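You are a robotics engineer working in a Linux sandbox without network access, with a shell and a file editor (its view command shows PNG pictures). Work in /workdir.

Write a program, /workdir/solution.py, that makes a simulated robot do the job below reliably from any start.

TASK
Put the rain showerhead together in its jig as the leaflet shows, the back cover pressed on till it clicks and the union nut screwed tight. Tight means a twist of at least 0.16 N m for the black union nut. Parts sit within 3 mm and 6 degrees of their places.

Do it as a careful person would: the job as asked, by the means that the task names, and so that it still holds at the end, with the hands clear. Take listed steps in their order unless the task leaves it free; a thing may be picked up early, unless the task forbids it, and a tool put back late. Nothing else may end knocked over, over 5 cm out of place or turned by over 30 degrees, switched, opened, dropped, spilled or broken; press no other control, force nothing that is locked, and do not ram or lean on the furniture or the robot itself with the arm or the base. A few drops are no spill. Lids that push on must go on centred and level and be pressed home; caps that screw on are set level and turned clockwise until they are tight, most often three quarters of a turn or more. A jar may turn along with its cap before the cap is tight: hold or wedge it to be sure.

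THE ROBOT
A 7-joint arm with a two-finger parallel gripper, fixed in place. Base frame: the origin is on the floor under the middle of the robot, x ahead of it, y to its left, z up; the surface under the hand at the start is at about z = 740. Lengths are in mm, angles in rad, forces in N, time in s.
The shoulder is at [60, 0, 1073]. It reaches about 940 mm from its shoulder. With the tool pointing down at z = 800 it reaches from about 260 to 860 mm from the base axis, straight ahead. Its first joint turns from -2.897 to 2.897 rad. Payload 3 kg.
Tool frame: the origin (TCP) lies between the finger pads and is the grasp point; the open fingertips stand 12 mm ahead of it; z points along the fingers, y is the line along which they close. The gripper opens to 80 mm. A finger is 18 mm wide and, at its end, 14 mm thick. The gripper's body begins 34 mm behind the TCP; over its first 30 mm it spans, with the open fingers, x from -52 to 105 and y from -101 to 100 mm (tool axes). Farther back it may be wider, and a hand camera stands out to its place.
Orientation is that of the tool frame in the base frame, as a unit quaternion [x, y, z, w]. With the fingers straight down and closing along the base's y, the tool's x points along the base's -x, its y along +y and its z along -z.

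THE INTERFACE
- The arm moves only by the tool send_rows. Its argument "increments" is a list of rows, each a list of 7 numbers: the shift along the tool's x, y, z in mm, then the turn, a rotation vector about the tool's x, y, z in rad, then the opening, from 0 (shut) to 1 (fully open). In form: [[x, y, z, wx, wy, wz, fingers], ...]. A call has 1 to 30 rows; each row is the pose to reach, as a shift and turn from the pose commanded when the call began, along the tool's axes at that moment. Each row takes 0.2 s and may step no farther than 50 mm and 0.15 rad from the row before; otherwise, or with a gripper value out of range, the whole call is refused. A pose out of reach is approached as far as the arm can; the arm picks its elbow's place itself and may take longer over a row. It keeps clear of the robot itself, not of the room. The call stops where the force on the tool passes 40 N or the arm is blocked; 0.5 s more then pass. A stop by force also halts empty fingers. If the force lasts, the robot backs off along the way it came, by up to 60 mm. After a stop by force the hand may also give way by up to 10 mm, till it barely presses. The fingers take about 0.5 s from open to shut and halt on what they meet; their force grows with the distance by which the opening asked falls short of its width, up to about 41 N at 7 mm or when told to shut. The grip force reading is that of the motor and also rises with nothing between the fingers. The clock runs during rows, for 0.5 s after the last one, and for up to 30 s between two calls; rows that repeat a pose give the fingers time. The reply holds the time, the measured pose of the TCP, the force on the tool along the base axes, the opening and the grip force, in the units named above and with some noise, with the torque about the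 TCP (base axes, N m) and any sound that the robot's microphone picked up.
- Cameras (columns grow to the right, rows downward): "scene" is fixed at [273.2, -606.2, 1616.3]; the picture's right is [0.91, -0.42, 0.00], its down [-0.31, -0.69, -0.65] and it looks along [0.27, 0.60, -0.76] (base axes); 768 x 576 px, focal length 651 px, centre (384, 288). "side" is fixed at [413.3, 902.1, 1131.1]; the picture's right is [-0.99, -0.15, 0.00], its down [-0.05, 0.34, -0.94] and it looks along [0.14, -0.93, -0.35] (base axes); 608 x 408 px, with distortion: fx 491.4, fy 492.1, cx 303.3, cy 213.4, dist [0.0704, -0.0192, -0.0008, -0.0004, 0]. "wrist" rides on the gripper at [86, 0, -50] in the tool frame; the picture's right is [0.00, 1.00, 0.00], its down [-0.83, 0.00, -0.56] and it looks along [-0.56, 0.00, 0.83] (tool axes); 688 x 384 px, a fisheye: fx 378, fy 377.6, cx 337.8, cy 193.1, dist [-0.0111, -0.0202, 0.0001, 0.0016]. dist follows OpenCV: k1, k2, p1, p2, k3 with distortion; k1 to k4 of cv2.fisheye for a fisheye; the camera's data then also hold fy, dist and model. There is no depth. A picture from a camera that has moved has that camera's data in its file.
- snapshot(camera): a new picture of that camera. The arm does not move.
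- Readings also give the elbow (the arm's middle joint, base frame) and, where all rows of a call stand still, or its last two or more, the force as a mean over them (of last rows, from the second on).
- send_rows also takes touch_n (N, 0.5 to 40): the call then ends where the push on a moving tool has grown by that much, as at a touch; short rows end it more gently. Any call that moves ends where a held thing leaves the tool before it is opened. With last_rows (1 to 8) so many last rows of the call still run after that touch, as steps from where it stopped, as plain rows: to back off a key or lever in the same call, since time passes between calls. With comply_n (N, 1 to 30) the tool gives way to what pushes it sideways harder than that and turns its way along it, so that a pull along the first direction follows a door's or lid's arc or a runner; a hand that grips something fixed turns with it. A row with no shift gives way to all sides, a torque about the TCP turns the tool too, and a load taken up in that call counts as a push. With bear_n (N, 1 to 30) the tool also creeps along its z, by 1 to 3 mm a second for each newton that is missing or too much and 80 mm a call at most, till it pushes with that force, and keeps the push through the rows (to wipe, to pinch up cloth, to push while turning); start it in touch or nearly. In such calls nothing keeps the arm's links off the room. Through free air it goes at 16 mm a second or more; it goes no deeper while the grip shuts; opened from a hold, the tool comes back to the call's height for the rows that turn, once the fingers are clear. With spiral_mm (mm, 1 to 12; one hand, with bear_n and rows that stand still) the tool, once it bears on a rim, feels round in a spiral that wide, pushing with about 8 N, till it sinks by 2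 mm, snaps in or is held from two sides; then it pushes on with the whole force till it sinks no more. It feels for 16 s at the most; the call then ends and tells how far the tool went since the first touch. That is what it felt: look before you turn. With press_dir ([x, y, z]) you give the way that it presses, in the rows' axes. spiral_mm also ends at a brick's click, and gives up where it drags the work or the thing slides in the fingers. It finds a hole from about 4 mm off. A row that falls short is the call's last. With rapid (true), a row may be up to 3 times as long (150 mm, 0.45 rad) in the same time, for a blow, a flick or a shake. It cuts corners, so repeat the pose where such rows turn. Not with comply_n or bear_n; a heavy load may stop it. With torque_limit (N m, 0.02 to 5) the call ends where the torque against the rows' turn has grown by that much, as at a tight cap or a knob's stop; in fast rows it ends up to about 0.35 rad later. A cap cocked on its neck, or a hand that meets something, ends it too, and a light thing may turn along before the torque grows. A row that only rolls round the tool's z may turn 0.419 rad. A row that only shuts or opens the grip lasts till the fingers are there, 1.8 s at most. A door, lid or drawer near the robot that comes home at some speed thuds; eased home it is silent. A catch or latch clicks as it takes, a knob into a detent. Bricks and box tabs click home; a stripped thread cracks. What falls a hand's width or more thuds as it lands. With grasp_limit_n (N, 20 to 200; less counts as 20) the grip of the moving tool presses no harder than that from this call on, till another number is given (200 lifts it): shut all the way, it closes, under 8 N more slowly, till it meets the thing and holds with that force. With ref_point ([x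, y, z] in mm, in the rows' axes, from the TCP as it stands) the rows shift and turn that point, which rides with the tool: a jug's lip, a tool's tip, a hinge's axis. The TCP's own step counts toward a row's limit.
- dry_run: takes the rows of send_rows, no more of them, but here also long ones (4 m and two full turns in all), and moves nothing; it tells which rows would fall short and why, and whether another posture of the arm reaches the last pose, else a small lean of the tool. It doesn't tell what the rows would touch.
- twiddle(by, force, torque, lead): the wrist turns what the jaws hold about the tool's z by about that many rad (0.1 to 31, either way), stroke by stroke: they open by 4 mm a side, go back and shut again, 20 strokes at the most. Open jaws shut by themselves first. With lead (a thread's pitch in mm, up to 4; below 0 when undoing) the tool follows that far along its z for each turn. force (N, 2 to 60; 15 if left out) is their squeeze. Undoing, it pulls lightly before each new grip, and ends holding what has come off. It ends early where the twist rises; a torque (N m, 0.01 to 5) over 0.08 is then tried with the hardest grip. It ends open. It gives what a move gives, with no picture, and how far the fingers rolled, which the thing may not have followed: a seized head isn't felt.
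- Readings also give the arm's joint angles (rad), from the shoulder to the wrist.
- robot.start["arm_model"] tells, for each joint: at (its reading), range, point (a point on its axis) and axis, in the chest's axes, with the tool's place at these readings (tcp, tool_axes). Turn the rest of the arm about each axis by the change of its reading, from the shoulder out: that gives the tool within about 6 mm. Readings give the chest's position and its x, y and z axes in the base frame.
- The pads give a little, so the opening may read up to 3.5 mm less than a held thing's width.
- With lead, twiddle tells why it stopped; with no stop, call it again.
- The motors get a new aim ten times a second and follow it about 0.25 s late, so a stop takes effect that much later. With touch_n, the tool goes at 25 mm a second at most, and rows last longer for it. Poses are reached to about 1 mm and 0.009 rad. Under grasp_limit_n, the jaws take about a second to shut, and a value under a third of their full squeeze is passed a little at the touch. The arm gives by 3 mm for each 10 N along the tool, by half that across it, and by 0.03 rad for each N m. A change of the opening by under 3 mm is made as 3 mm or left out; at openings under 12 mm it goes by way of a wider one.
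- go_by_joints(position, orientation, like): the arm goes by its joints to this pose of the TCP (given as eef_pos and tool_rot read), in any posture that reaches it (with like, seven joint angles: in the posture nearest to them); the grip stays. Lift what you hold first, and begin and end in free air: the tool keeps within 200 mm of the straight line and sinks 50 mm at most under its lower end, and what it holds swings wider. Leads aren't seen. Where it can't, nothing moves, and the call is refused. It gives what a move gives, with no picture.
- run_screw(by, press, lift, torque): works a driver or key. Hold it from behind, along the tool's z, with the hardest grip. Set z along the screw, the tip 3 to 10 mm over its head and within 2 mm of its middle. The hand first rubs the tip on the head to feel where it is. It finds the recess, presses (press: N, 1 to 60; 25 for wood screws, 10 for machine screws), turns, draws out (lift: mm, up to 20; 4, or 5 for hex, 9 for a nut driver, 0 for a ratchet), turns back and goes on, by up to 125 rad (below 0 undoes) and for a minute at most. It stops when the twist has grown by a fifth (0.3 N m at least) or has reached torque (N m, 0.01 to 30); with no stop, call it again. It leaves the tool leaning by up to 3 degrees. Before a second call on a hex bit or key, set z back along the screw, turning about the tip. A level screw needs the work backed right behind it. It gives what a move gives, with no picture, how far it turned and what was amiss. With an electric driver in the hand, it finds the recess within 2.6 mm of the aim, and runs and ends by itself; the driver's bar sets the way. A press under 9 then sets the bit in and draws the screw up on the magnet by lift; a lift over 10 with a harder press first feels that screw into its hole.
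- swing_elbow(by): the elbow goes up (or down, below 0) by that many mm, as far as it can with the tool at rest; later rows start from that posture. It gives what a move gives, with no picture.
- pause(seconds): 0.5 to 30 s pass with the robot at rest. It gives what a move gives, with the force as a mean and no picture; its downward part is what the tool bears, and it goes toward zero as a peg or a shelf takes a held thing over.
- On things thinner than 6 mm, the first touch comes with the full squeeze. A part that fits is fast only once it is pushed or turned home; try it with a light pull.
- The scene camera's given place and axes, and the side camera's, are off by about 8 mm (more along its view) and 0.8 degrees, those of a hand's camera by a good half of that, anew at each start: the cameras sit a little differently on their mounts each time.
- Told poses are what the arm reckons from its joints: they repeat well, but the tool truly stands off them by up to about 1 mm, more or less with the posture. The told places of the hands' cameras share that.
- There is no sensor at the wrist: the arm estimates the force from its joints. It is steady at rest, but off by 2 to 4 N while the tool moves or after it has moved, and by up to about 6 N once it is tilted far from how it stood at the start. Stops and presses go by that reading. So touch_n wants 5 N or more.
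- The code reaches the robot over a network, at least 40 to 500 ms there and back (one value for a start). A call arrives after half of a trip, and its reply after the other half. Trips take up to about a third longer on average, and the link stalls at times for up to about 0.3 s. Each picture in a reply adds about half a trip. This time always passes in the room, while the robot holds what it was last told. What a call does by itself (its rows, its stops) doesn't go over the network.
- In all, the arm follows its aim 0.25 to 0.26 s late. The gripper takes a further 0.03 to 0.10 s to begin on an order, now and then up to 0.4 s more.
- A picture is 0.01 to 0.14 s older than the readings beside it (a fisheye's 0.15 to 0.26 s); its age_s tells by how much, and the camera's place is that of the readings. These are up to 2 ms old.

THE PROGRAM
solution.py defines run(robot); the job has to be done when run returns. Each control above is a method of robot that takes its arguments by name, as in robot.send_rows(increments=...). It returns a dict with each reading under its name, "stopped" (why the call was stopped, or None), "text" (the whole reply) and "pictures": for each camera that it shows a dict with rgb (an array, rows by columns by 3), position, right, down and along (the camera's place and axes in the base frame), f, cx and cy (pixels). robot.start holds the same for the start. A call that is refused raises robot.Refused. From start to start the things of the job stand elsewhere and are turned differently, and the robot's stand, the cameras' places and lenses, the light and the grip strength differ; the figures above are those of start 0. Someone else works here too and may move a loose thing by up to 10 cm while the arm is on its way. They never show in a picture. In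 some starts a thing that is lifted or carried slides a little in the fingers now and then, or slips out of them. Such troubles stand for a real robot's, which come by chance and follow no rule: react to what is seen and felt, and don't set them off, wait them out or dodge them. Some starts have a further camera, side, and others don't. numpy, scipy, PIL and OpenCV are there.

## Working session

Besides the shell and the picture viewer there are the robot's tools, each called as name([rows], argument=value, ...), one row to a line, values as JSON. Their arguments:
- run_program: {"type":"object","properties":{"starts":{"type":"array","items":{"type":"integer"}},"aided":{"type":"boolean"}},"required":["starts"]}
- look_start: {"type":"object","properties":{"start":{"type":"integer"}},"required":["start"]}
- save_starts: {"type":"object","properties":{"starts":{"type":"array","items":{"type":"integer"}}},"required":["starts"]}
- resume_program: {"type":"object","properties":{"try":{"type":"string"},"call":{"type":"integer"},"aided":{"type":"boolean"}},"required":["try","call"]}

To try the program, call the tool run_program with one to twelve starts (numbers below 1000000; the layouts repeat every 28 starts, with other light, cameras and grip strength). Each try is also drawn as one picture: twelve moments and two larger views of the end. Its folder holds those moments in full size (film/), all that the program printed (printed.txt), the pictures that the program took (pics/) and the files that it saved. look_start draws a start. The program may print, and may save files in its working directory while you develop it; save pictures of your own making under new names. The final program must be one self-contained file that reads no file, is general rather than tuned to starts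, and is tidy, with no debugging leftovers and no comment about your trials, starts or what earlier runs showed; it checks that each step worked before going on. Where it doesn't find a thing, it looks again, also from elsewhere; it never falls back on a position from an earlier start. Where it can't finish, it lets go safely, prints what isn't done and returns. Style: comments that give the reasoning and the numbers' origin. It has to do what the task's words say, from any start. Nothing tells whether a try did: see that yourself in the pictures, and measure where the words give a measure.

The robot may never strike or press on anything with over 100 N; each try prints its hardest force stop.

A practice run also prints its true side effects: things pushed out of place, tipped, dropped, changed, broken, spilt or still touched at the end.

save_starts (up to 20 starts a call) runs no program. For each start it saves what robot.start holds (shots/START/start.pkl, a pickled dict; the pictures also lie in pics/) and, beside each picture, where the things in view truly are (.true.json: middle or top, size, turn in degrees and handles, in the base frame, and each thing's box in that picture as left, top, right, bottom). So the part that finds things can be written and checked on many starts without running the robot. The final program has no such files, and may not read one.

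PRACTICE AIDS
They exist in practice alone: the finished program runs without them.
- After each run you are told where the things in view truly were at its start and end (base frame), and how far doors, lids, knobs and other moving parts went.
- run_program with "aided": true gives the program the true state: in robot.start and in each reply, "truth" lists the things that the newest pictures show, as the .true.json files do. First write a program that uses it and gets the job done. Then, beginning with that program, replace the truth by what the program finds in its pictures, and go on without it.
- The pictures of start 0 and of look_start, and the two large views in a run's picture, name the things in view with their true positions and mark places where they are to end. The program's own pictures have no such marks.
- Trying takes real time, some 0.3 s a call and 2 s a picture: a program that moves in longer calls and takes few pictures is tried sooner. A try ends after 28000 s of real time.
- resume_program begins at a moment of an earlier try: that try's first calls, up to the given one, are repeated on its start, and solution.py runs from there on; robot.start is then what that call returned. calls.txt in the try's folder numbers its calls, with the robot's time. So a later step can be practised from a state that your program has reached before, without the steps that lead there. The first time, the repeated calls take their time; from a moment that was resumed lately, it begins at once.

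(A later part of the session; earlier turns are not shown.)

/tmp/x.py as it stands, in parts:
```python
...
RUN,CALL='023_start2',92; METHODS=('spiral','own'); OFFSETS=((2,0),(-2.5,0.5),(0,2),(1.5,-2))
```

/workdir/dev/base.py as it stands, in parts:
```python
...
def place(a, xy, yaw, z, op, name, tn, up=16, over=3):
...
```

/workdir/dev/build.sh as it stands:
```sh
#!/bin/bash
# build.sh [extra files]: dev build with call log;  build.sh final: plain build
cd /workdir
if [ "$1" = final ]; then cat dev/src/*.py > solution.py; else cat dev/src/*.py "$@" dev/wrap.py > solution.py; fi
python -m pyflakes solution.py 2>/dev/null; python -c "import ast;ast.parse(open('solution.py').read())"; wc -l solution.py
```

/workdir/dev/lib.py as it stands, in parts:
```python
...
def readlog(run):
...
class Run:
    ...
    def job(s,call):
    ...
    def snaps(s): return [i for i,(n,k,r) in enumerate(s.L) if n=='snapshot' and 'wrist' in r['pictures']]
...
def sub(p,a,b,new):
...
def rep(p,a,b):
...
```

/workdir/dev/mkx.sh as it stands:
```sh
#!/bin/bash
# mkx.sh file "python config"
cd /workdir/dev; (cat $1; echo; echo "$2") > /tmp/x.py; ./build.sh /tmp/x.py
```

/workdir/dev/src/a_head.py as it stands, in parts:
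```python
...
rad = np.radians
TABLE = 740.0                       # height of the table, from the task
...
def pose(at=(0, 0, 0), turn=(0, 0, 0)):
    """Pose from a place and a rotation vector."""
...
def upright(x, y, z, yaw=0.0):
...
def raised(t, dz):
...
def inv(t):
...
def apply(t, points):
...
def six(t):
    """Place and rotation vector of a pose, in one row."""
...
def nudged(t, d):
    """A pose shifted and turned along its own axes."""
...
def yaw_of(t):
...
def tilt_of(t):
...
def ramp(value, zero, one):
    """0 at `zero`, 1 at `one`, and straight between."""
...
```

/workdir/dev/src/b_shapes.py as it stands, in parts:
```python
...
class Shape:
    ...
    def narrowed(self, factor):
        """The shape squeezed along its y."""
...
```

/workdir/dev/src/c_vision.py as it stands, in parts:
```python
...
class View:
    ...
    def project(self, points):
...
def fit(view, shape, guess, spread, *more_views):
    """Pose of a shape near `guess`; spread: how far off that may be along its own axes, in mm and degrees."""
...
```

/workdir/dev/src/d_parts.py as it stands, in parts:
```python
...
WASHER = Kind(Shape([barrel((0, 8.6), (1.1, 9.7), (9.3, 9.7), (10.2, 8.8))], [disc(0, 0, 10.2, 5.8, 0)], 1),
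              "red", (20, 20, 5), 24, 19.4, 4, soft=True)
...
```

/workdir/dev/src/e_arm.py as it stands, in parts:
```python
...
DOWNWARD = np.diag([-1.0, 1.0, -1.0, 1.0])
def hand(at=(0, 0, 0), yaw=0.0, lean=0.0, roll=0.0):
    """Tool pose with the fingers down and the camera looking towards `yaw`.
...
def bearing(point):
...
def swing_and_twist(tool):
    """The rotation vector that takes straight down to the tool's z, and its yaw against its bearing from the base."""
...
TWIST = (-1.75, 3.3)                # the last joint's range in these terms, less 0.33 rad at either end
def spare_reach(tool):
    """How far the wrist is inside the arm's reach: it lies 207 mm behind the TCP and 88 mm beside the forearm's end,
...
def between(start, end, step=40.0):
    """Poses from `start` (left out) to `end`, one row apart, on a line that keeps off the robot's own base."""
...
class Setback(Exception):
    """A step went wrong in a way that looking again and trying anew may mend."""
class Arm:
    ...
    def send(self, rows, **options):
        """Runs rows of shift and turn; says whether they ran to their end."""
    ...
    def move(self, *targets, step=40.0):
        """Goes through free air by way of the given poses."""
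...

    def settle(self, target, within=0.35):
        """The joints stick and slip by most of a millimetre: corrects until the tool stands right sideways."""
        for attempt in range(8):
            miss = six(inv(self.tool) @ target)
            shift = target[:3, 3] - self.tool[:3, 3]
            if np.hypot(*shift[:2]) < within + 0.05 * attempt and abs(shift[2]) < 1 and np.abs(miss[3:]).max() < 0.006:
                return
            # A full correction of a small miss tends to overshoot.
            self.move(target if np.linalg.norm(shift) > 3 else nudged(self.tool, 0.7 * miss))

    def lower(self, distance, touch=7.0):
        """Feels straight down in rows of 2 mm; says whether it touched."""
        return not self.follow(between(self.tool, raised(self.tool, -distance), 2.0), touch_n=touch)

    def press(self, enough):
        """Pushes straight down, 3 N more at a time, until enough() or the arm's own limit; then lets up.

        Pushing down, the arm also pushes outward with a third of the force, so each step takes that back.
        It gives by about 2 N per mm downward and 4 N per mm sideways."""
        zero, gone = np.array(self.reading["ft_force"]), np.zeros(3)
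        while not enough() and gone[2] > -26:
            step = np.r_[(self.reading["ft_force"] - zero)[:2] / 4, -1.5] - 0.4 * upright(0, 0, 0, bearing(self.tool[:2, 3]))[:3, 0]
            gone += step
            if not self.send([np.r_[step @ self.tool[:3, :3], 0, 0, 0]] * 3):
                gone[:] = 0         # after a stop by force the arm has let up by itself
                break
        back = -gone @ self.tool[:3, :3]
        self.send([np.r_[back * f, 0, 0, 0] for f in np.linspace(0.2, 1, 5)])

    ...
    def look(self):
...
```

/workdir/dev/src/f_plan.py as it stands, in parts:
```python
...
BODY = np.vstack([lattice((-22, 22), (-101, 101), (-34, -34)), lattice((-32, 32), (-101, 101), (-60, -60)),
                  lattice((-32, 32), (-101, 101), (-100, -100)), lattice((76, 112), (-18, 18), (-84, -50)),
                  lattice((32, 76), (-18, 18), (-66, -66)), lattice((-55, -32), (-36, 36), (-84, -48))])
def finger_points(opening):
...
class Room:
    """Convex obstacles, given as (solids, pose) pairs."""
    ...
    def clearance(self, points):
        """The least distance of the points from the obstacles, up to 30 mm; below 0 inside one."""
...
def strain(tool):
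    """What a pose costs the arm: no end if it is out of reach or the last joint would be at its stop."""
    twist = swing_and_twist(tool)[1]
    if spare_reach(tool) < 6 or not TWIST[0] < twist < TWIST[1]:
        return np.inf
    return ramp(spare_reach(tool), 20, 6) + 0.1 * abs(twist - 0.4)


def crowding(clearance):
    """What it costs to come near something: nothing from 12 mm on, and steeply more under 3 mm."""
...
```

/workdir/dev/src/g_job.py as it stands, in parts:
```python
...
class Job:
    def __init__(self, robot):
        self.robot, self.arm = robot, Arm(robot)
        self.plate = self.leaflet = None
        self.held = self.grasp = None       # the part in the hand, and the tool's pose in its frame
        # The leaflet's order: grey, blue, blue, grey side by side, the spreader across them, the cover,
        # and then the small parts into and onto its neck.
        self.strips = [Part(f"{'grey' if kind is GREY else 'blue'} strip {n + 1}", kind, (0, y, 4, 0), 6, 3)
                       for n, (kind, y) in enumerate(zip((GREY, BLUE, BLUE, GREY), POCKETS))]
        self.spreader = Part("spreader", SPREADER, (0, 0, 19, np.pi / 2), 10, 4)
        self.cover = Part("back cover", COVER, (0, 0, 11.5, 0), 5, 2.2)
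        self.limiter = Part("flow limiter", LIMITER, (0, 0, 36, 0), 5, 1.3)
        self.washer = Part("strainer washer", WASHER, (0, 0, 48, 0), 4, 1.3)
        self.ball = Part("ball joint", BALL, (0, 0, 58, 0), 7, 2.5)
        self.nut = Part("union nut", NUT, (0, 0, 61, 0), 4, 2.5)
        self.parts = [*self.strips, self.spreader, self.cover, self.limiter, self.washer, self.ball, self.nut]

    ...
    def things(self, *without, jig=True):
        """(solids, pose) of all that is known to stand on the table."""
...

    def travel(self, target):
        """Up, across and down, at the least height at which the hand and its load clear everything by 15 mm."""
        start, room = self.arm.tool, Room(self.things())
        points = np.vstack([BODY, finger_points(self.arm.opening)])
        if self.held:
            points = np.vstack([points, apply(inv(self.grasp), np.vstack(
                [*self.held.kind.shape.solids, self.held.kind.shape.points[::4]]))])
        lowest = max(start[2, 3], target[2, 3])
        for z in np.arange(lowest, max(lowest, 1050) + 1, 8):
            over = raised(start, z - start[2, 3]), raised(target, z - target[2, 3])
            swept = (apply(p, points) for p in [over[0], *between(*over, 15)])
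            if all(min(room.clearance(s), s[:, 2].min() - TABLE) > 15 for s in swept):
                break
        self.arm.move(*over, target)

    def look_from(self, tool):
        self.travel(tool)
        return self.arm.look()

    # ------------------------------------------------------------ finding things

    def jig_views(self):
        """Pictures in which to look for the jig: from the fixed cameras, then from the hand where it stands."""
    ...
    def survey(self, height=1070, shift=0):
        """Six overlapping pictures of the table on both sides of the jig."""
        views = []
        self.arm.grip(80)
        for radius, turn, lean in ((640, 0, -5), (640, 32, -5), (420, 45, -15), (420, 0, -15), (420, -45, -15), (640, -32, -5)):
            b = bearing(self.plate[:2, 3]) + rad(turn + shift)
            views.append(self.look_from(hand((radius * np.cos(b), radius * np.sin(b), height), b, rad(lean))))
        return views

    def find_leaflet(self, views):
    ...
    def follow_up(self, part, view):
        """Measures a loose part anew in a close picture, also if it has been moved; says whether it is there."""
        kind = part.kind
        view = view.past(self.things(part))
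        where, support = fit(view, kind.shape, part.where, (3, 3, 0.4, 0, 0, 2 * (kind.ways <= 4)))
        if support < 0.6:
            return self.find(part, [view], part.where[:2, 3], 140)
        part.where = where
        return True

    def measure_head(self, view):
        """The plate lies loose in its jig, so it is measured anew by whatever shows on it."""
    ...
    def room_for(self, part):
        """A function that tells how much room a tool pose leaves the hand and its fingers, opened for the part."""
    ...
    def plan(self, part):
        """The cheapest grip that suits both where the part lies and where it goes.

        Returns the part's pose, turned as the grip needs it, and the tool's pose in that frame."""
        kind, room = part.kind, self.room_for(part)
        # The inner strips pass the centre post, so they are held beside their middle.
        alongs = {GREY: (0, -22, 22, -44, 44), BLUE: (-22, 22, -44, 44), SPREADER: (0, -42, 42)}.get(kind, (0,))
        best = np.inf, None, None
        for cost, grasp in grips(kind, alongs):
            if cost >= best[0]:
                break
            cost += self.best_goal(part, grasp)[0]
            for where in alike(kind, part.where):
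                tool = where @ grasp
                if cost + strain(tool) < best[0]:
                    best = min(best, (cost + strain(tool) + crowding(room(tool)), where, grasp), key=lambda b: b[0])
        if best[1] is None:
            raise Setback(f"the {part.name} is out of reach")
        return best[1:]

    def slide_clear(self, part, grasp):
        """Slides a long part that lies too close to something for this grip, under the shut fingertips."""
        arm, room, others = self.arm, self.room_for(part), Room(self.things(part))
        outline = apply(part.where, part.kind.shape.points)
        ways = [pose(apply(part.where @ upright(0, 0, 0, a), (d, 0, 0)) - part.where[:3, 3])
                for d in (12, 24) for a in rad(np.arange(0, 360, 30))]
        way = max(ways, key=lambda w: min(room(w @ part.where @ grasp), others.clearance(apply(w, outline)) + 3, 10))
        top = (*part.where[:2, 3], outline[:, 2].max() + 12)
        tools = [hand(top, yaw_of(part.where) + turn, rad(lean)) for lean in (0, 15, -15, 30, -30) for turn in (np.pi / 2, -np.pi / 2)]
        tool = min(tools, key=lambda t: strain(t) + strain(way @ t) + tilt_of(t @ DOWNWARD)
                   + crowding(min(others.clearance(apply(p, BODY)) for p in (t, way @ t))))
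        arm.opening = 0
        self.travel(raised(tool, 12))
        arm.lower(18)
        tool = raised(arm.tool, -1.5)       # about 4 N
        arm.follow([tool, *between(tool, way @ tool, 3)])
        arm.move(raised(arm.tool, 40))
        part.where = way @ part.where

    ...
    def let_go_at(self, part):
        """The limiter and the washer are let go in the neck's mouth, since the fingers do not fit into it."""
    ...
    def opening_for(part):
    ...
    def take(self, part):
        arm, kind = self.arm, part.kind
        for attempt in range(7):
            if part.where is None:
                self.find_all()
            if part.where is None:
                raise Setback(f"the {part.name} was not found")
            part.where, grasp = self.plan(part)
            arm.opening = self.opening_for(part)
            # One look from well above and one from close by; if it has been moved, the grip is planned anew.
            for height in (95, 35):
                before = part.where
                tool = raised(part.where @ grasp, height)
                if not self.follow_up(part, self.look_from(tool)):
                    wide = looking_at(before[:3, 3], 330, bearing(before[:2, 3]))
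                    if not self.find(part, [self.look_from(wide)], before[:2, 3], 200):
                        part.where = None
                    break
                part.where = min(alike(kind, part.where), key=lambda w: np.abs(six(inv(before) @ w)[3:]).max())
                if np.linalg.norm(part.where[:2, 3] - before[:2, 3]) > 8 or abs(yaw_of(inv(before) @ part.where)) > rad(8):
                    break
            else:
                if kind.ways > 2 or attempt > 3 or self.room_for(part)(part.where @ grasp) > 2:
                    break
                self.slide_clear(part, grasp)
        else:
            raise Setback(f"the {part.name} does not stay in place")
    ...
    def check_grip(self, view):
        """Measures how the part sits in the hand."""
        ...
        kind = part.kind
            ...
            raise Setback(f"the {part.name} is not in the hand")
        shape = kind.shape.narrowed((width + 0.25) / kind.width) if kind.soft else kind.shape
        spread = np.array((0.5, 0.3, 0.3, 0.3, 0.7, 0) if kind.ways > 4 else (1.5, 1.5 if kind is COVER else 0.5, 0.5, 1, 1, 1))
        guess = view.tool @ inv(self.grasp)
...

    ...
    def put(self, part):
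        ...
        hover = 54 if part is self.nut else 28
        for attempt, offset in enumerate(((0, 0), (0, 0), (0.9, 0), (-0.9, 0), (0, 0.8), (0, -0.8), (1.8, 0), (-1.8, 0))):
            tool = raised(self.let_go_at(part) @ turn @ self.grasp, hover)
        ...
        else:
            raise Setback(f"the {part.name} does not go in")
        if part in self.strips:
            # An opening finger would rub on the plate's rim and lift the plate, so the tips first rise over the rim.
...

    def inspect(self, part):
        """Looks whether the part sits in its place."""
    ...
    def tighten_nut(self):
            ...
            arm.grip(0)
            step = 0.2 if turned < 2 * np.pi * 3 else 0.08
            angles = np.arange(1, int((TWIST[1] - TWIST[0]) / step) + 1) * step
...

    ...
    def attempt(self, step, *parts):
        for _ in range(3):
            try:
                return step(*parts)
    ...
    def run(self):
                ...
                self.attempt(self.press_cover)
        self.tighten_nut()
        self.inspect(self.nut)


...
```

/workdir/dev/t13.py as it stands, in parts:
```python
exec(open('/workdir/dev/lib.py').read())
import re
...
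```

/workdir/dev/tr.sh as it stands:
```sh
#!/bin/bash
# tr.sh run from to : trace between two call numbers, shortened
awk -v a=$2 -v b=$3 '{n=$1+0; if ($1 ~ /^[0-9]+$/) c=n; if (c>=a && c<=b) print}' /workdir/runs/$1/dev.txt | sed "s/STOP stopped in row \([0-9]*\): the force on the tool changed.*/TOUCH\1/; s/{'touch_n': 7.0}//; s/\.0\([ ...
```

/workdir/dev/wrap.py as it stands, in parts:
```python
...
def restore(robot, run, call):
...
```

```bash
cd /workdir/dev; cat > /tmp/e.py <<'E'
exec(open('/workdir/dev/lib.py').read())
sub('e_arm.py','    def press(self','    def press(self','''    def feel_in(self):
        """Bears down lightly and feels round in a spiral till the held part sinks into its place."""
        self.send([np.zeros(6)] * 2, bear_n=6, spiral_mm=4, press_dir=[float(v) for v in -self.tool[2, :3]])

    def sink_to(self, target, aim, slack):
        """Lowers a part from `aim` mm over its place into it; says whether it got within `slack` of the bottom."""
        self.settle(raised(target, aim + 2.5))
        self.lower(aim + 4.5)
        if self.tool[2, 3] - target[2, 3] > slack:
            self.feel_in()
        return self.tool[2, 3] - target[2, 3] < slack

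''')
sub('g_job.py','        for attempt, offset in enumerate','        else:\n            raise Setback(f"the {part.name} does not go in")','''        for attempt in range(4):
            tool = raised(self.let_go_at(part) @ turn @ self.grasp, hover)
            if attempt:
                arm.move(raised(arm.tool, tool[2, 3] - arm.tool[2, 3]))
            else:
                self.travel(tool)
            view = arm.look()
            self.check_grip(view)
            if part is not self.cover:
                self.measure_head(view)
            tool = self.let_go_at(part) @ turn @ self.grasp
            if part is self.nut:
                # The stem may lean: the nut's eye goes over its top first, and then takes it along to the middle.
                lean = apply(self.plate @ self.ball.seated, (0, 0, 44)) - self.plate[:3, 3]
                if not arm.sink_to(pose((*lean[:2], 9)) @ tool, 7.5, 3):
                    continue
            if arm.sink_to(tool, part.aim, part.slack):
                break
''')
rep('g_job.py','(0, y, 4, 0), 6, 3)','(0, y, 4, 0), 6, 1.8)')
rep('g_job.py','np.pi / 2), 10, 4)','np.pi / 2), 10, 2.5)')
sub('g_job.py','            step = 0.2 if','            before','''            angles = np.arange(1, int((TWIST[1] - TWIST[0]) / 0.1) + 1) * 0.1
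''')
E
python /tmp/e.py; cat > x3.py <<'E'


_sink = Arm.sink_to
def sink_to(self, target, aim, slack):
    n = self.__dict__['_n'] = self.__dict__.get('_n', 0) + 1
    off = OFF * np.array([np.cos(2.4 * n), np.sin(2.4 * n), 0])
    self.settle(raised(pose(off) @ target, aim + 2.5))
    self.lower(aim + 4.5)
    h0 = self.tool[2, 3] - target[2, 3]; t0 = self.reading['time']; txt = ''
    if h0 > slack:
        self.feel_in(); txt = self.reading['text'].split('chest axes')[1].split('\n', 1)[-1][:130].replace('\n', ' ')
    h1 = self.tool[2, 3] - target[2, 3]
    print(JOB.held.name, f'{h0:.1f} -> {h1:.1f}', (self.tool[:2, 3] - target[:2, 3]).round(1), f"{self.reading['time'] - t0:.0f}s", txt)
    return h1 < slack
Arm.sink_to = sink_to
def run(robot):
    global JOB
    JOB = job = restore(robot, RUN, CALL)
    part = job.held
    job.put(part); job.inspect(part)
    job.tighten_nut = lambda: None
    job.run()
E
./mkx.sh x3.py "RUN,CALL='023_start2',110; OFF=2.5"
```

```text
1291 solution.py
```

resume_program(try="023_start2", call=110, aided=true)

```text
start 2: the program ran to its end; ended at 478 s after 123 calls; force stops 0; side effects: none; picture: runs/026_start2/film.png
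truly, at the start (base frame, mm): grey nozzle strip middle [421.0, 250.0, 747.0], turned 90.0 degrees; blue nozzle strip middle [687.0, 124.0, 747.0], turned -94.0 degrees; blue nozzle strip middle [557.0, 105.0, 747.0], turned 64.0 degrees; grey nozzle strip middle [778.0, -9.0, 747.0], turned 93.0 degrees; white water spreader middle [548.0, 327.0, 745.0], turned 134.0 degrees; green flow limiter middle [853.0, -277.0, 746.0], turned -74.0 degrees; red strainer washer middle [454.0, -274.0, 745.0], turned 30.0 degrees; chrome ball joint middle [493.0, -405.0, 762.0], turned 132.0 degrees; shower back cover middle [683.0, -301.0, 766.0], turned -177.0 degrees; black union nut middle [478.0, -153.0, 754.0], turned -159.0 degrees; shower face plate middle [643.0, -94.0, 764.0], turned -90.0 degrees
truly, at the end (base frame, mm): grey nozzle strip middle [705.0, -94.0, 761.0], turned 90.0 degrees; blue nozzle strip middle [666.0, -94.0, 761.0], turned -90.0 degrees; blue nozzle strip middle [619.0, -94.0, 761.0], turned 90.0 degrees; grey nozzle strip middle [580.0, -95.0, 761.0], turned 90.0 degrees; white water spreader middle [642.0, -94.0, 774.0], turned 90.0 degrees; green flow limiter middle [643.0, -94.0, 792.0], turned -56.0 degrees; red strainer washer middle [642.0, -94.0, 803.0], turned 69.0 degrees; chrome ball joint middle [643.0, -94.0, 830.0], turned -178.0 degrees; shower back cover middle [642.0, -94.0, 788.0], turned -180.0 degrees; black union nut middle [642.0, -94.0, 825.0], turned -145.0 degrees; shower face plate middle [642.0, -94.0, 764.0], turned -90.0 degrees; showerhead leaflet middle [931.0, 40.0, 873.0], turned -84.0 degrees
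spreader 0.1 -> 0.1 [-1.3  1.4] 0s 
back cover 1.1 -> 1.1 [ 0.4 -1.6] 0s 
flow limiter 4.4 -> -1.3 [ 0.1 -0.3] 4s stopped in row 2: it sank and bears again, or is held from two sides; the commanded pose is now the measured one
strainer washer 0.4 -> 0.4 [-2.  -0.3] 0s 
ball joint 4.8 -> -1.6 [0.9 0.2] 17s : [[1.0, 0.0, 0.0], [0.0, 1.0, 0.0], [0.0, 0.0, 1.0]]
union nut 7.1 -> -9.0 [0.6 0. ] 6s stopped in row 2: it sank and bears again, or is held from two sides; the commanded pose is now the measured one
union nut 0.3 -> 0.3 [-0.8 -1.8] 0s
```

```bash
cd /workdir/dev; cat > /tmp/q.py <<'E'
exec(open('/workdir/dev/lib.py').read())
R=Run('023_start5'); ims=[]
for c in [c for c in R.snaps() if 292<c<335]:
    v=R.view(c); t=[u for u in v.truth if 'ball' in u['name']]
    if not t: continue
    t=t[0]; uv=v.project(np.array(t['centre'],float)); d=np.linalg.norm(v.eye-t['centre'])
    print(c,t['centre'],t['yaw'],t['tilt'],t['foot_top_z'],uv,round(d))
    x,y=uv.astype(int)
    if 50<x<630 and 40<y<340:
        im=v.rgb[max(0,y-50):y+50,max(0,x-60):x+60,::-1].astype('uint8'); ims.append(cv2.resize(im,(360,300),interpolation=cv2.INTER_CUBIC))
print(t)
ims=ims[:8]
while len(ims)%4: ims.append(ims[0]*0)
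cv2.imwrite('o.png',np.vstack([np.hstack(ims[i:i+4]) for i in range(0,len(ims),4)]))
E
python /tmp/q.py; ./tr.sh 023_start5 452 461 200; python - <<'E'
import pickle
exec(open('/workdir/dev/lib.py').read())
L=readlog('023_start5')
for c in (457,459,460): print(L[c][2]['text'])
E
```

```text
296 [606.0, 391.0, 752.0] 136.0 95 [733.0, 770.0] [197.93 144.55] 437
298 [606.0, 391.0, 752.0] 136.0 95 [733.0, 770.0] [-13.36  37.33] 634
300 [606.0, 391.0, 752.0] 136.0 95 [733.0, 770.0] [-28.82 136.64] 725
302 [606.0, 391.0, 752.0] 136.0 95 [733.0, 770.0] [220.13 339.42] 551
304 [606.0, 391.0, 752.0] 136.0 95 [733.0, 770.0] [594.95 275.7 ] 613
306 [606.0, 391.0, 752.0] 136.0 95 [733.0, 770.0] [541.11 131.19] 468
308 [606.0, 391.0, 752.0] 136.0 95 [733.0, 770.0] [344.7  166.44] 210
310 [606.0, 391.0, 752.0] 136.0 95 [733.0, 770.0] [347.95 213.98] 333
312 [606.0, 391.0, 752.0] 136.0 95 [733.0, 770.0] [332.39 168.41] 211
314 [606.0, 391.0, 752.0] 136.0 95 [733.0, 770.0] [341.86 219.16] 337
317 [606.0, 391.0, 752.0] 136.0 95 [733.0, 770.0] [197.57 145.09] 437
319 [606.0, 391.0, 752.0] 136.0 95 [733.0, 770.0] [-13.99  36.  ] 634
321 [606.0, 391.0, 752.0] 136.0 95 [733.0, 770.0] [-29.64 135.7 ] 726
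323 [606.0, 391.0, 752.0] 136.0 95 [733.0, 770.0] [224.04 342.08] 553
325 [606.0, 391.0, 752.0] 136.0 95 [733.0, 770.0] [595.73 274.69] 612
327 [606.0, 391.0, 752.0] 136.0 95 [733.0, 770.0] [539.34 131.74] 468
329 [606.0, 391.0, 752.0] 136.0 95 [733.0, 770.0] [323.9  170.93] 212
331 [606.0, 391.0, 752.0] 136.0 95 [733.0, 770.0] [337.56 222.45] 338
334 [606.0, 391.0, 752.0] 136.0 95 [733.0, 770.0] [197.92 145.35] 438
{'name': 'chrome ball joint', 'centre': [606.0, 391.0, 752.0], 'size': [25.0, 25.0, 44.0], 'yaw': 136.0, 'tilt': 95, 'foot_top_z': [733.0, 770.0]}
 452 t=778 move<travel<look_from n=16 p=[595.3,372.9,878] F=[1.9,0.4,-0.3] w=33.1/0.0 
 453 FIT follow_up s=0.37 d=[3.4 -0.4 0.0 0.0 -0.0 -0] est [597.5,376.8,762.1] true chrome [606,391,752] 136.0 95 [733,770]
453 find ball joint
 -> False [595.4 374.0 740.0 0.0 0.0 60]
 454 t=781 move<travel<look_from n=11 p=[511.4,320.3,962.5] F=[0.8,-0.3,-0.4] w=33.1/0.0 
455 find ball joint
 -> False [595.4 374.0 740.0 0.0 0.0 60]
455 find_all
 456 t=783 grip<survey<find_all n=2 p=[511.5,320.3,962.5] F=[0.8,-0.4,-0.4] w=80.0/0.1 
 457 t=786 move<travel<look_from n=11 p=[447.8,454.6,1069.8] F=[1,0.3,-1.8] w=80.0/0.0 
 459 t=787 move<travel<look_from n=14 p=[439.4,458.9,1070.4] F=[0,0.4,0.3] w=80.0/0.0 OUT OF REACH
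459 SETBACK in find_all: the arm did not get through (out of reach)
459 SETBACK in take: the arm did not get through (out of reach)
459 recover
 460 t=788 move<recover n=3 p=[441.2,457.9,1111.9] F=[-1.4,0.6,-0.8] w=80.0/0.0 OUT OF REACH
460 SETBACK in recover: the arm did not get through (out of reach)
Traceback (most recent call last):
 File "solution.py",line 1138,in attempt
 return step(*parts)
 File "solution.py",line 1131,in install
 self.take(part)
 ~~~~~~~~~^^^^^^
 File "solution.py",line 1227,in w
 try: r = f(self,*a,**k)
 ~^^^^^^^^^^^^^^^
 File "solution.py",line 976,in take
 self.find_all()
 ~~~~~~~~~~~~~^^
 File "solution.py",line 1227,in w
 try: r = f(self,*a,**k)
 ~^^^^^^^^^^^^^^^
 File "solution.py",line 871,in find_all
 views = self.survey(height,shift)
 File "solution.py",line 830,in survey
 views.append(self.look_from(hand((radius * np.cos(b),radius * np.sin(b),height),b,rad(lean))))
 ~~~~~~~~~~~~~~^^^^^^^^^^^^^^^^^^^^^^^^^^^^^^^^^^^^^^^^^^^^^^^^^^^^^^^^^^^^^^^^^^^^^^
 File "solution.py",line 781,in look_from
 self.travel(tool)
 ~~~~~~~~~~~^^^^^^
 File "solution.py",line 778,in travel
 self.arm.move(*over,target)
 ~~~~~~~~~~~~~^^^^^^^^^^^^^^^
 File "solution.py",line 605,in move
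 raise Setback(f"the arm did not get through ({self.reading['stopped'] or 'out of reach'})")
_path>.Setback: the arm did not get through (out of reach)

During handling of the above exception,another exception occurred:

Traceback (most recent call last):
 File "solution.py",line 1257,in run
 try: _run(LOG)
 ~~~~^^^^^
 File "solution.py",line 1168,in run
 Job(robot).run()
 ~~~~~~~~~~~~~~^^
 File "solution.py",line 1151,in run
 self.attempt(self.install,part)
 ~~~~~~~~~~~~^^^^^^^^^^^^^^^^^^^^
 File "solution.py",line 1141,in attempt
 self.recover()
 ~~~~~~~~~~~~^^
 File "solution.py",line 1227,in w
 try: r = f(self,*a,**k)
 ~^^^^^^^^^^^^^^^
 File "solution.py",line 1128,in recover
 arm.move(raised(arm.tool,50))
 ~~~~~~~~^^^^^^^^^^^^^^^^^^^^^^
 File "solution.py",line 605,in move
 raise Setback(f"the arm did not get through ({self.reading['stopped'] or 'out of reach'})")
_path>.Setback: the arm did not get through (out of reach)

time: 785.8
eef_pos: [447.8, 454.6, 1069.8]
tool_rot: [-0.386, 0.921, -0.016, -0.04]
ft_force: [1.0, 0.3, -1.8]
mean force: [0.87, 0.54, -1.1]
moment: [0.02, 0.07, -0.02]
grip_width: 80.0
grip_force: 0.0
joint angles: [2.859, -0.752, -1.667, 1.747, -0.719, 1.452, 0.538]
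elbow: [295.8, 16.9, 1298.2]
joints allow a turn about the tool's z of: [1.571, -4.189]
chest position: [-0.1, -0.2, 1072.9]
chest axes: [[1.0, 0.0, 0.0], [0.0, 1.0, 0.0], [0.0, 0.0, 1.0]]
time: 787.2
eef_pos: [439.4, 458.9, 1070.4]
tool_rot: [-0.394, 0.918, -0.017, -0.036]
ft_force: [0.0, 0.4, 0.3]
moment: [0.05, 0.04, -0.06]
grip_width: 80.0
grip_force: 0.0
joint angles: [2.857, -0.805, -1.618, 1.756, -0.777, 1.478, 0.574]
elbow: [304.1, 14.9, 1289.0]
out of reach, approached as far as the arm can: row 3 (row 3: joint 1 at its end (1 is at the shoulder); short by 29.0 mm and 0.052 rad)
joints allow a turn about the tool's z of: [1.396, -4.189]
chest position: [-0.1, -0.2, 1072.9]
chest axes: [[1.0, 0.0, 0.0], [0.0, 1.0, 0.0], [0.0, 0.0, 1.0]]
time: 788.3
eef_pos: [441.2, 457.9, 1111.9]
tool_rot: [-0.39, 0.92, -0.016, -0.036]
ft_force: [-1.4, 0.6, -0.8]
moment: [-0.04, -0.1, -0.01]
grip_width: 80.0
grip_force: 0.0
joint angles: [2.861, -0.714, -1.623, 1.688, -0.679, 1.518, 0.522]
elbow: [284.8, 21.0, 1309.1]
out of reach, approached as far as the arm can: row 2 (row 2: joint 1 at its end (1 is at the shoulder); short by 9.0 mm and 0.0 rad)
joints allow a turn about the tool's z of: [1.571, -4.189]
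chest position: [-0.2, -0.2, 1072.9]
chest axes: [[1.0, 0.0, 0.0001], [0.0, 1.0, 0.0], [-0.0001, 0.0, 1.0]]
```

```bash
cd /workdir/dev; cat > /tmp/q.py <<'E'
exec(open('/workdir/dev/lib.py').read())
for run in ('023_start2','023_start3','023_start5'):
    L=readlog(run); print(run, list(L[1][2].keys()) if run[-1]=='2' else '')
    out=[]
    for i,(n,k,r) in enumerate(L):
        if n=='snapshot' and i>1:
            rr=[x[2] for x in L[:i] if 'eef_pos' in x[2] and x[0]!='snapshot'][-1]
            q=[float(v) for v in rr['text'].split('joint angles: [')[1].split(']')[0].split(',')]
            out.append(f"{i}:{q[1]:.1f}/{q[2]:.1f}")
    print(' '.join(out[::2] if run[-1]!='5' else out[::2]))
E
python /tmp/q.py
```

```text
023_start2 ['stopped', 'text', 'time', 'eef_pos', 'tool_rot', 'ft_force', 'mean force', 'moment', 'grip_width', 'grip_force', 'joint angles', 'elbow', "joints allow a turn about the tool's z of", 'chest position', 'chest axes', 'truth', 'pictures']
2:-0.3/-0.6 6:0.5/-0.8 10:0.4/-0.3 14:0.3/-0.6 20:0.2/-0.4 24:-0.5/-0.7 28:-0.5/-1.9 33:-1.2/-2.1 39:-0.9/-2.1 50:-1.0/-2.0 56:-1.1/-2.2 67:-0.9/-1.9 71:-0.8/-2.1 77:-1.0/-2.1 86:-0.6/-1.8 92:-0.8/-2.2 102:-0.8/-2.0 106:-1.0/-2.1 112:-1.0/-2.1 121:-1.1/-2.1 128:-1.2/-2.2 137:-0.9/-1.9 155:-1.5/-2.1 159:-1.5/-2.1 166:-0.9/-2.0 178:-0.9/-2.0 190:-1.1/-2.2 194:-0.8/-2.1 201:-0.9/-2.0 210:-0.8/-2.0 216:-0.9/-2.2 223:-0.9/-2.0 232:-0.9/-2.0 240:-0.6/-1.8 248:-0.8/-2.2 265:-0.7/-1.9
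023_start3 
2:-0.1/0.0 6:0.5/-0.6 10:0.4/-0.2 14:0.4/-0.6 20:0.2/-0.2 24:-0.5/-0.5 28:0.3/-1.0 33:0.7/-0.3 40:0.5/-0.4 50:0.5/-0.3 56:0.7/-0.3 69:0.5/-0.4 73:0.2/-0.3 81:0.6/-0.3 91:-0.1/-0.2 97:0.3/-0.0 107:0.5/-0.4 111:0.7/-0.1 121:0.7/-0.6 132:0.5/-0.7 136:0.9/-0.6 143:0.6/-0.6 165:0.3/-0.8 172:0.5/-0.5 182:0.9/-0.6 186:0.8/-0.6 192:0.5/-0.5 205:1.2/-0.5 211:1.5/-0.4 218:0.2/-0.3 222:-0.5/-0.6 226:-0.5/-2.0 230:-1.5/-2.3 236:-0.8/-2.1 249:-0.9/-2.1 259:-0.9/-2.1 267:-0.9/-2.1 278:-0.8/-1.9 282:-1.3/-2.3 290:-0.8/-2.0
023_start5 
2:-0.1/0.0 6:0.6/-0.4 10:0.5/0.1 14:0.4/-0.1 20:0.3/0.3 24:-0.3/0.0 28:0.2/-0.3 33:1.1/0.1 39:0.6/0.1 48:0.7/-0.1 56:0.7/-0.0 62:0.9/-0.0 71:0.6/0.3 75:0.7/0.1 81:0.9/0.3 93:0.9/0.3 106:0.9/0.3 114:0.9/0.3 130:0.6/0.4 134:0.3/0.2 140:0.8/0.4 152:0.9/0.5 159:1.0/0.4 167:0.7/0.2 177:0.7/0.1 183:0.9/0.1 190:0.3/0.6 194:-0.4/0.2 198:0.1/-0.0 202:0.8/0.0 209:0.6/0.1 238:0.3/0.2 246:0.6/0.1 252:0.6/0.2 264:0.2/0.1 271:0.5/0.1 279:1.1/0.1 283:0.7/0.0 296:0.2/0.3 300:-0.3/0.7 304:-0.4/-0.2 308:0.6/0.1 312:0.6/0.1 317:0.2/0.2 321:-0.3/0.6 325:-0.4/-0.3 329:0.5/0.0 334:0.2/0.1 338:-0.2/0.5 342:-0.4/-0.4 346:0.5/-0.1 351:0.2/0.0 355:-0.2/0.4 359:-0.5/-0.4 363:0.5/-0.2 368:0.2/-0.1 372:-0.2/0.2 376:-0.5/-0.5 380:0.6/-0.3 384:0.6/-0.3 390:0.2/-0.3 394:-0.2/0.1 398:-0.5/-0.6 402:0.6/-0.4 407:0.2/-0.5 411:-0.2/-0.1 415:-0.6/-0.8 419:0.6/-0.6 424:0.3/-0.7 428:-0.2/-0.3 432:-0.7/-0.9 436:0.7/-0.8 441:0.4/-1.1 445:-0.3/-0.7 449:-0.9/-1.0 453:-1.0/-2.0 458:-0.8/-1.7
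```

View /workdir/dev/o.png

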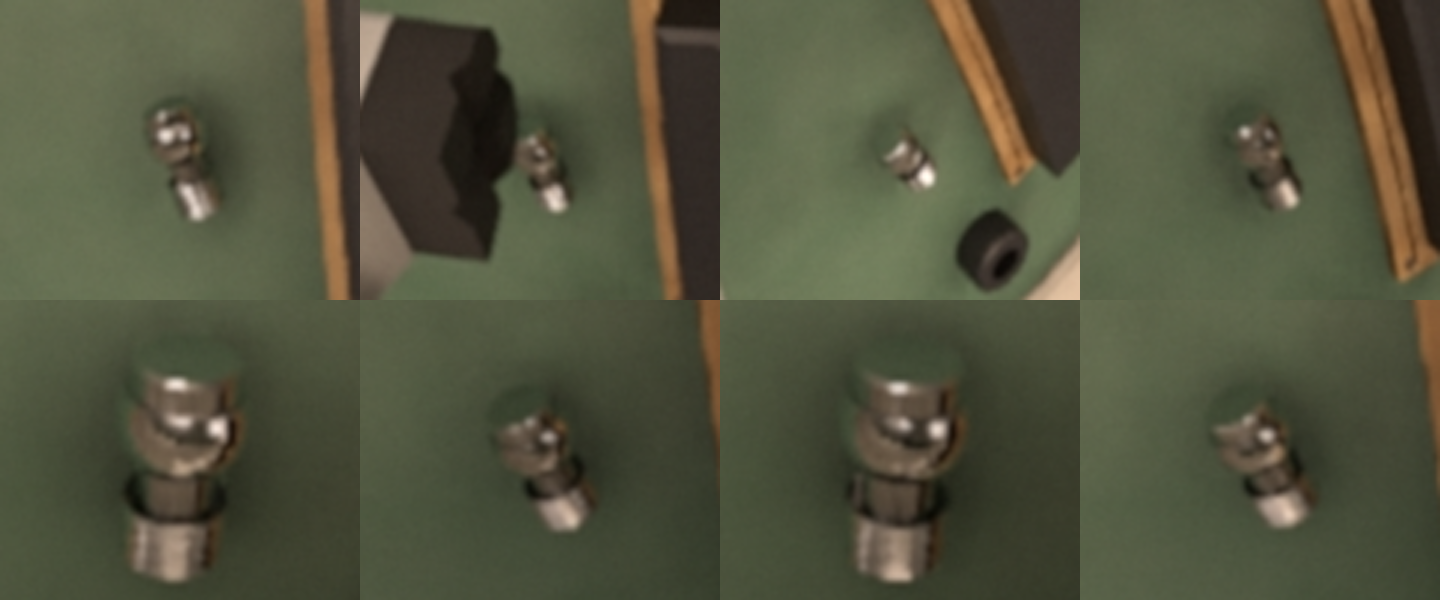

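```bash
cd /workdir/dev; cat > /tmp/e.py <<'E'
exec(open('/workdir/dev/lib.py').read())
sub('e_arm.py','    def settle(self','    def lower(self','''    def unwind(self):
        """Sweeps close to the shoulder twist the upper arm bit by bit; this takes the twist out. Only for high poses."""
        if abs(self.reading["joint angles"][2]) > 0.4:
            b = bearing(self.tool[:2, 3])
            self.move(hand((520 * np.cos(b), 520 * np.sin(b), 1100), b))
            self.reading = self.robot.go_by_joints(position=[*map(float, self.reading["eef_pos"])],
                                                   orientation=[*map(float, self.reading["tool_rot"])],
                                                   like=[float(b), 0, 0, 2, 0, 1.2, 0])

    def settle(self, target, within=0.5):
        """The joints stick and slip by most of a millimetre: corrects until the tool stands right sideways."""
        for attempt in range(6):
            miss = six(inv(self.tool) @ target)
            shift = target[:3, 3] - self.tool[:3, 3]
            if np.hypot(*shift[:2]) < within + 0.1 * attempt and abs(shift[2]) < 1 and np.abs(miss[3:]).max() < 0.007:
                return
            # A full correction of a small miss tends to overshoot.
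            self.move(target if np.linalg.norm(shift) > 3 else nudged(self.tool, 0.7 * miss))

''')
sub('g_job.py','    def travel(self','    def look_from','''    def travel(self, target):
        """Goes to a pose with the hand and its load 15 mm clear of everything.

        A load rises only where it must, so that it has not far to fall."""
        start, room = self.arm.tool, Room(self.things())
        points = np.vstack([BODY, finger_points(self.arm.opening)])
        if self.held:
            points = np.vstack([points, apply(inv(self.grasp), np.vstack(
                [*self.held.kind.shape.solids, self.held.kind.shape.points[::4]]))])
        path, heights = [start, *between(start, target, 15)], []
        z = start[2, 3] if self.held else max(start[2, 3], target[2, 3])
        for p in path:
            swept = apply(raised(p, -p[2, 3]), points)
            while z < 1050 and min(room.clearance(swept + (0, 0, z)), swept[:, 2].min() + z - TABLE) < 15:
                z += 5
            heights.append(z)
        # The arm lags, so each height is reached two steps early.
        heights = np.r_[heights[2:], z, z] if self.held else np.full(len(path), z)
        corners = [0, *(1 + np.flatnonzero(np.diff(heights, 2))), len(path) - 1]
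        self.arm.move(*(raised(path[i], heights[i] - path[i][2, 3]) for i in corners), target, step=25 if self.held else 40)

''')
rep('g_job.py','''b, rad(lean))))
        return views''','''b, rad(lean))))
        self.arm.unwind()
        return views''')
rep('f_plan.py','''    """What a pose costs the arm: no end if it is out of reach or the last joint would be at its stop."""
    twist = swing_and_twist(tool)[1]
    if spare_reach(tool) < 6 or not TWIST[0] < twist < TWIST[1]:
        return np.inf
    return ramp(spare_reach(tool), 20, 6) + 0.1 * abs(twist - 0.4)''','''    """What a pose costs the arm: very much if it is out of reach, no end if the last joint would be at its stop."""
    twist, spare = swing_and_twist(tool)[1], spare_reach(tool)
    if not TWIST[0] < twist < TWIST[1]:
        return np.inf
    return ramp(spare, 20, 6) + 0.1 * abs(twist - 0.4) + (100 - spare) * (spare < 6)''')
rep('g_job.py','''        if best[1] is None:
            raise Setback(f"the {part.name} is out of reach")
        return best[1:]''','''        return best[1:]''')
sub('g_job.py','    def slide_clear','        arm.opening = 0\n','''    def slide_clear(self, part, grasp):
        """Slides a long part under the shut fingertips to where this grip has room and is within reach."""
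        arm, room, others = self.arm, self.room_for(part), Room(self.things(part))
        outline, tool = apply(part.where, part.kind.shape.points), part.where @ grasp
        ways = [pose(apply(part.where @ upright(0, 0, 0, a), (d, 0, 0)) - part.where[:3, 3])
                for d in (12, 24, 40) for a in rad(np.arange(0, 360, 30))]
        way = max(ways, key=lambda w: min(room(w @ tool), spare_reach(w @ tool) - 8, others.clearance(apply(w, outline)) + 3, 10))
        top = (*part.where[:2, 3], outline[:, 2].max() + 12)
        tools = [hand(top, yaw_of(part.where) + k * np.pi / 2, rad(lean)) for lean in (0, 15, -15, 30, -30) for k in range(4)]
        tool = min(tools, key=lambda t: strain(t) + strain(way @ t) + tilt_of(t @ DOWNWARD)
                   + crowding(min(others.clearance(apply(p, BODY)) for p in (t, way @ t))))
''')
rep('g_job.py','''            arm.opening = self.opening_for(part)
            # One''','''            arm.opening = self.opening_for(part)
            if spare_reach(part.where @ grasp) < 6:
                if kind.ways > 2:
                    raise Setback(f"the {part.name} is out of reach")
                self.slide_clear(part, grasp)
                continue
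            # One''')
rep('g_job.py','''        shape = kind.shape.narrowed((width + 0.25) / kind.width) if kind.soft else kind.shape
''','''        # Rubber narrows in the grip: a strip by 3.5 percent, the washer as far as the fingers go.
        shape = kind.shape.narrowed((width + 0.25) / kind.width if kind is WASHER else 0.965) if kind.soft else kind.shape
''')
rep('g_job.py','''        if support < 0.6:
            where, support = fit(view, shape, guess, spread + (3, 0, 3, 0, 5, 0))
''','''        if support < 0.7:
            slid = fit(view, shape, guess, spread + (3, 0, 3, 0, 5, 0))
            if slid[1] > support + 0.12:
                where, support = slid
''')
sub('g_job.py','            if part is self.nut:\n                # The stem','            if arm.sink_to(tool','''            if part is self.nut:        # its eye has to pass over the stem, which may lean
                tool = pose((*(apply(self.plate @ self.ball.seated, (0, 0, 44)) - self.plate[:3, 3])[:2], 0)) @ tool
''')
rep('g_job.py','(0, 0, 61, 0), 4, 2.5)','(0, 0, 61, 0), 17, 2.5)')
rep('g_job.py','''        self.tighten_nut()
        self.inspect(self.nut)
''','''        self.tighten_nut()
''')
rep('g_job.py','''        if np.linalg.norm(part.where[:2, 3] - before''','''        if np.linalg.norm(part.where[:2, 3] - before''') 
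rep('g_job.py','''        for _ in range(3):
            try:''','''        for _ in range(2):
            try:''')
rep('g_job.py','for attempt in range(7):','for attempt in range(5):')
E
python /tmp/e.py; ./build.sh
```

```text
1285 solution.py
```

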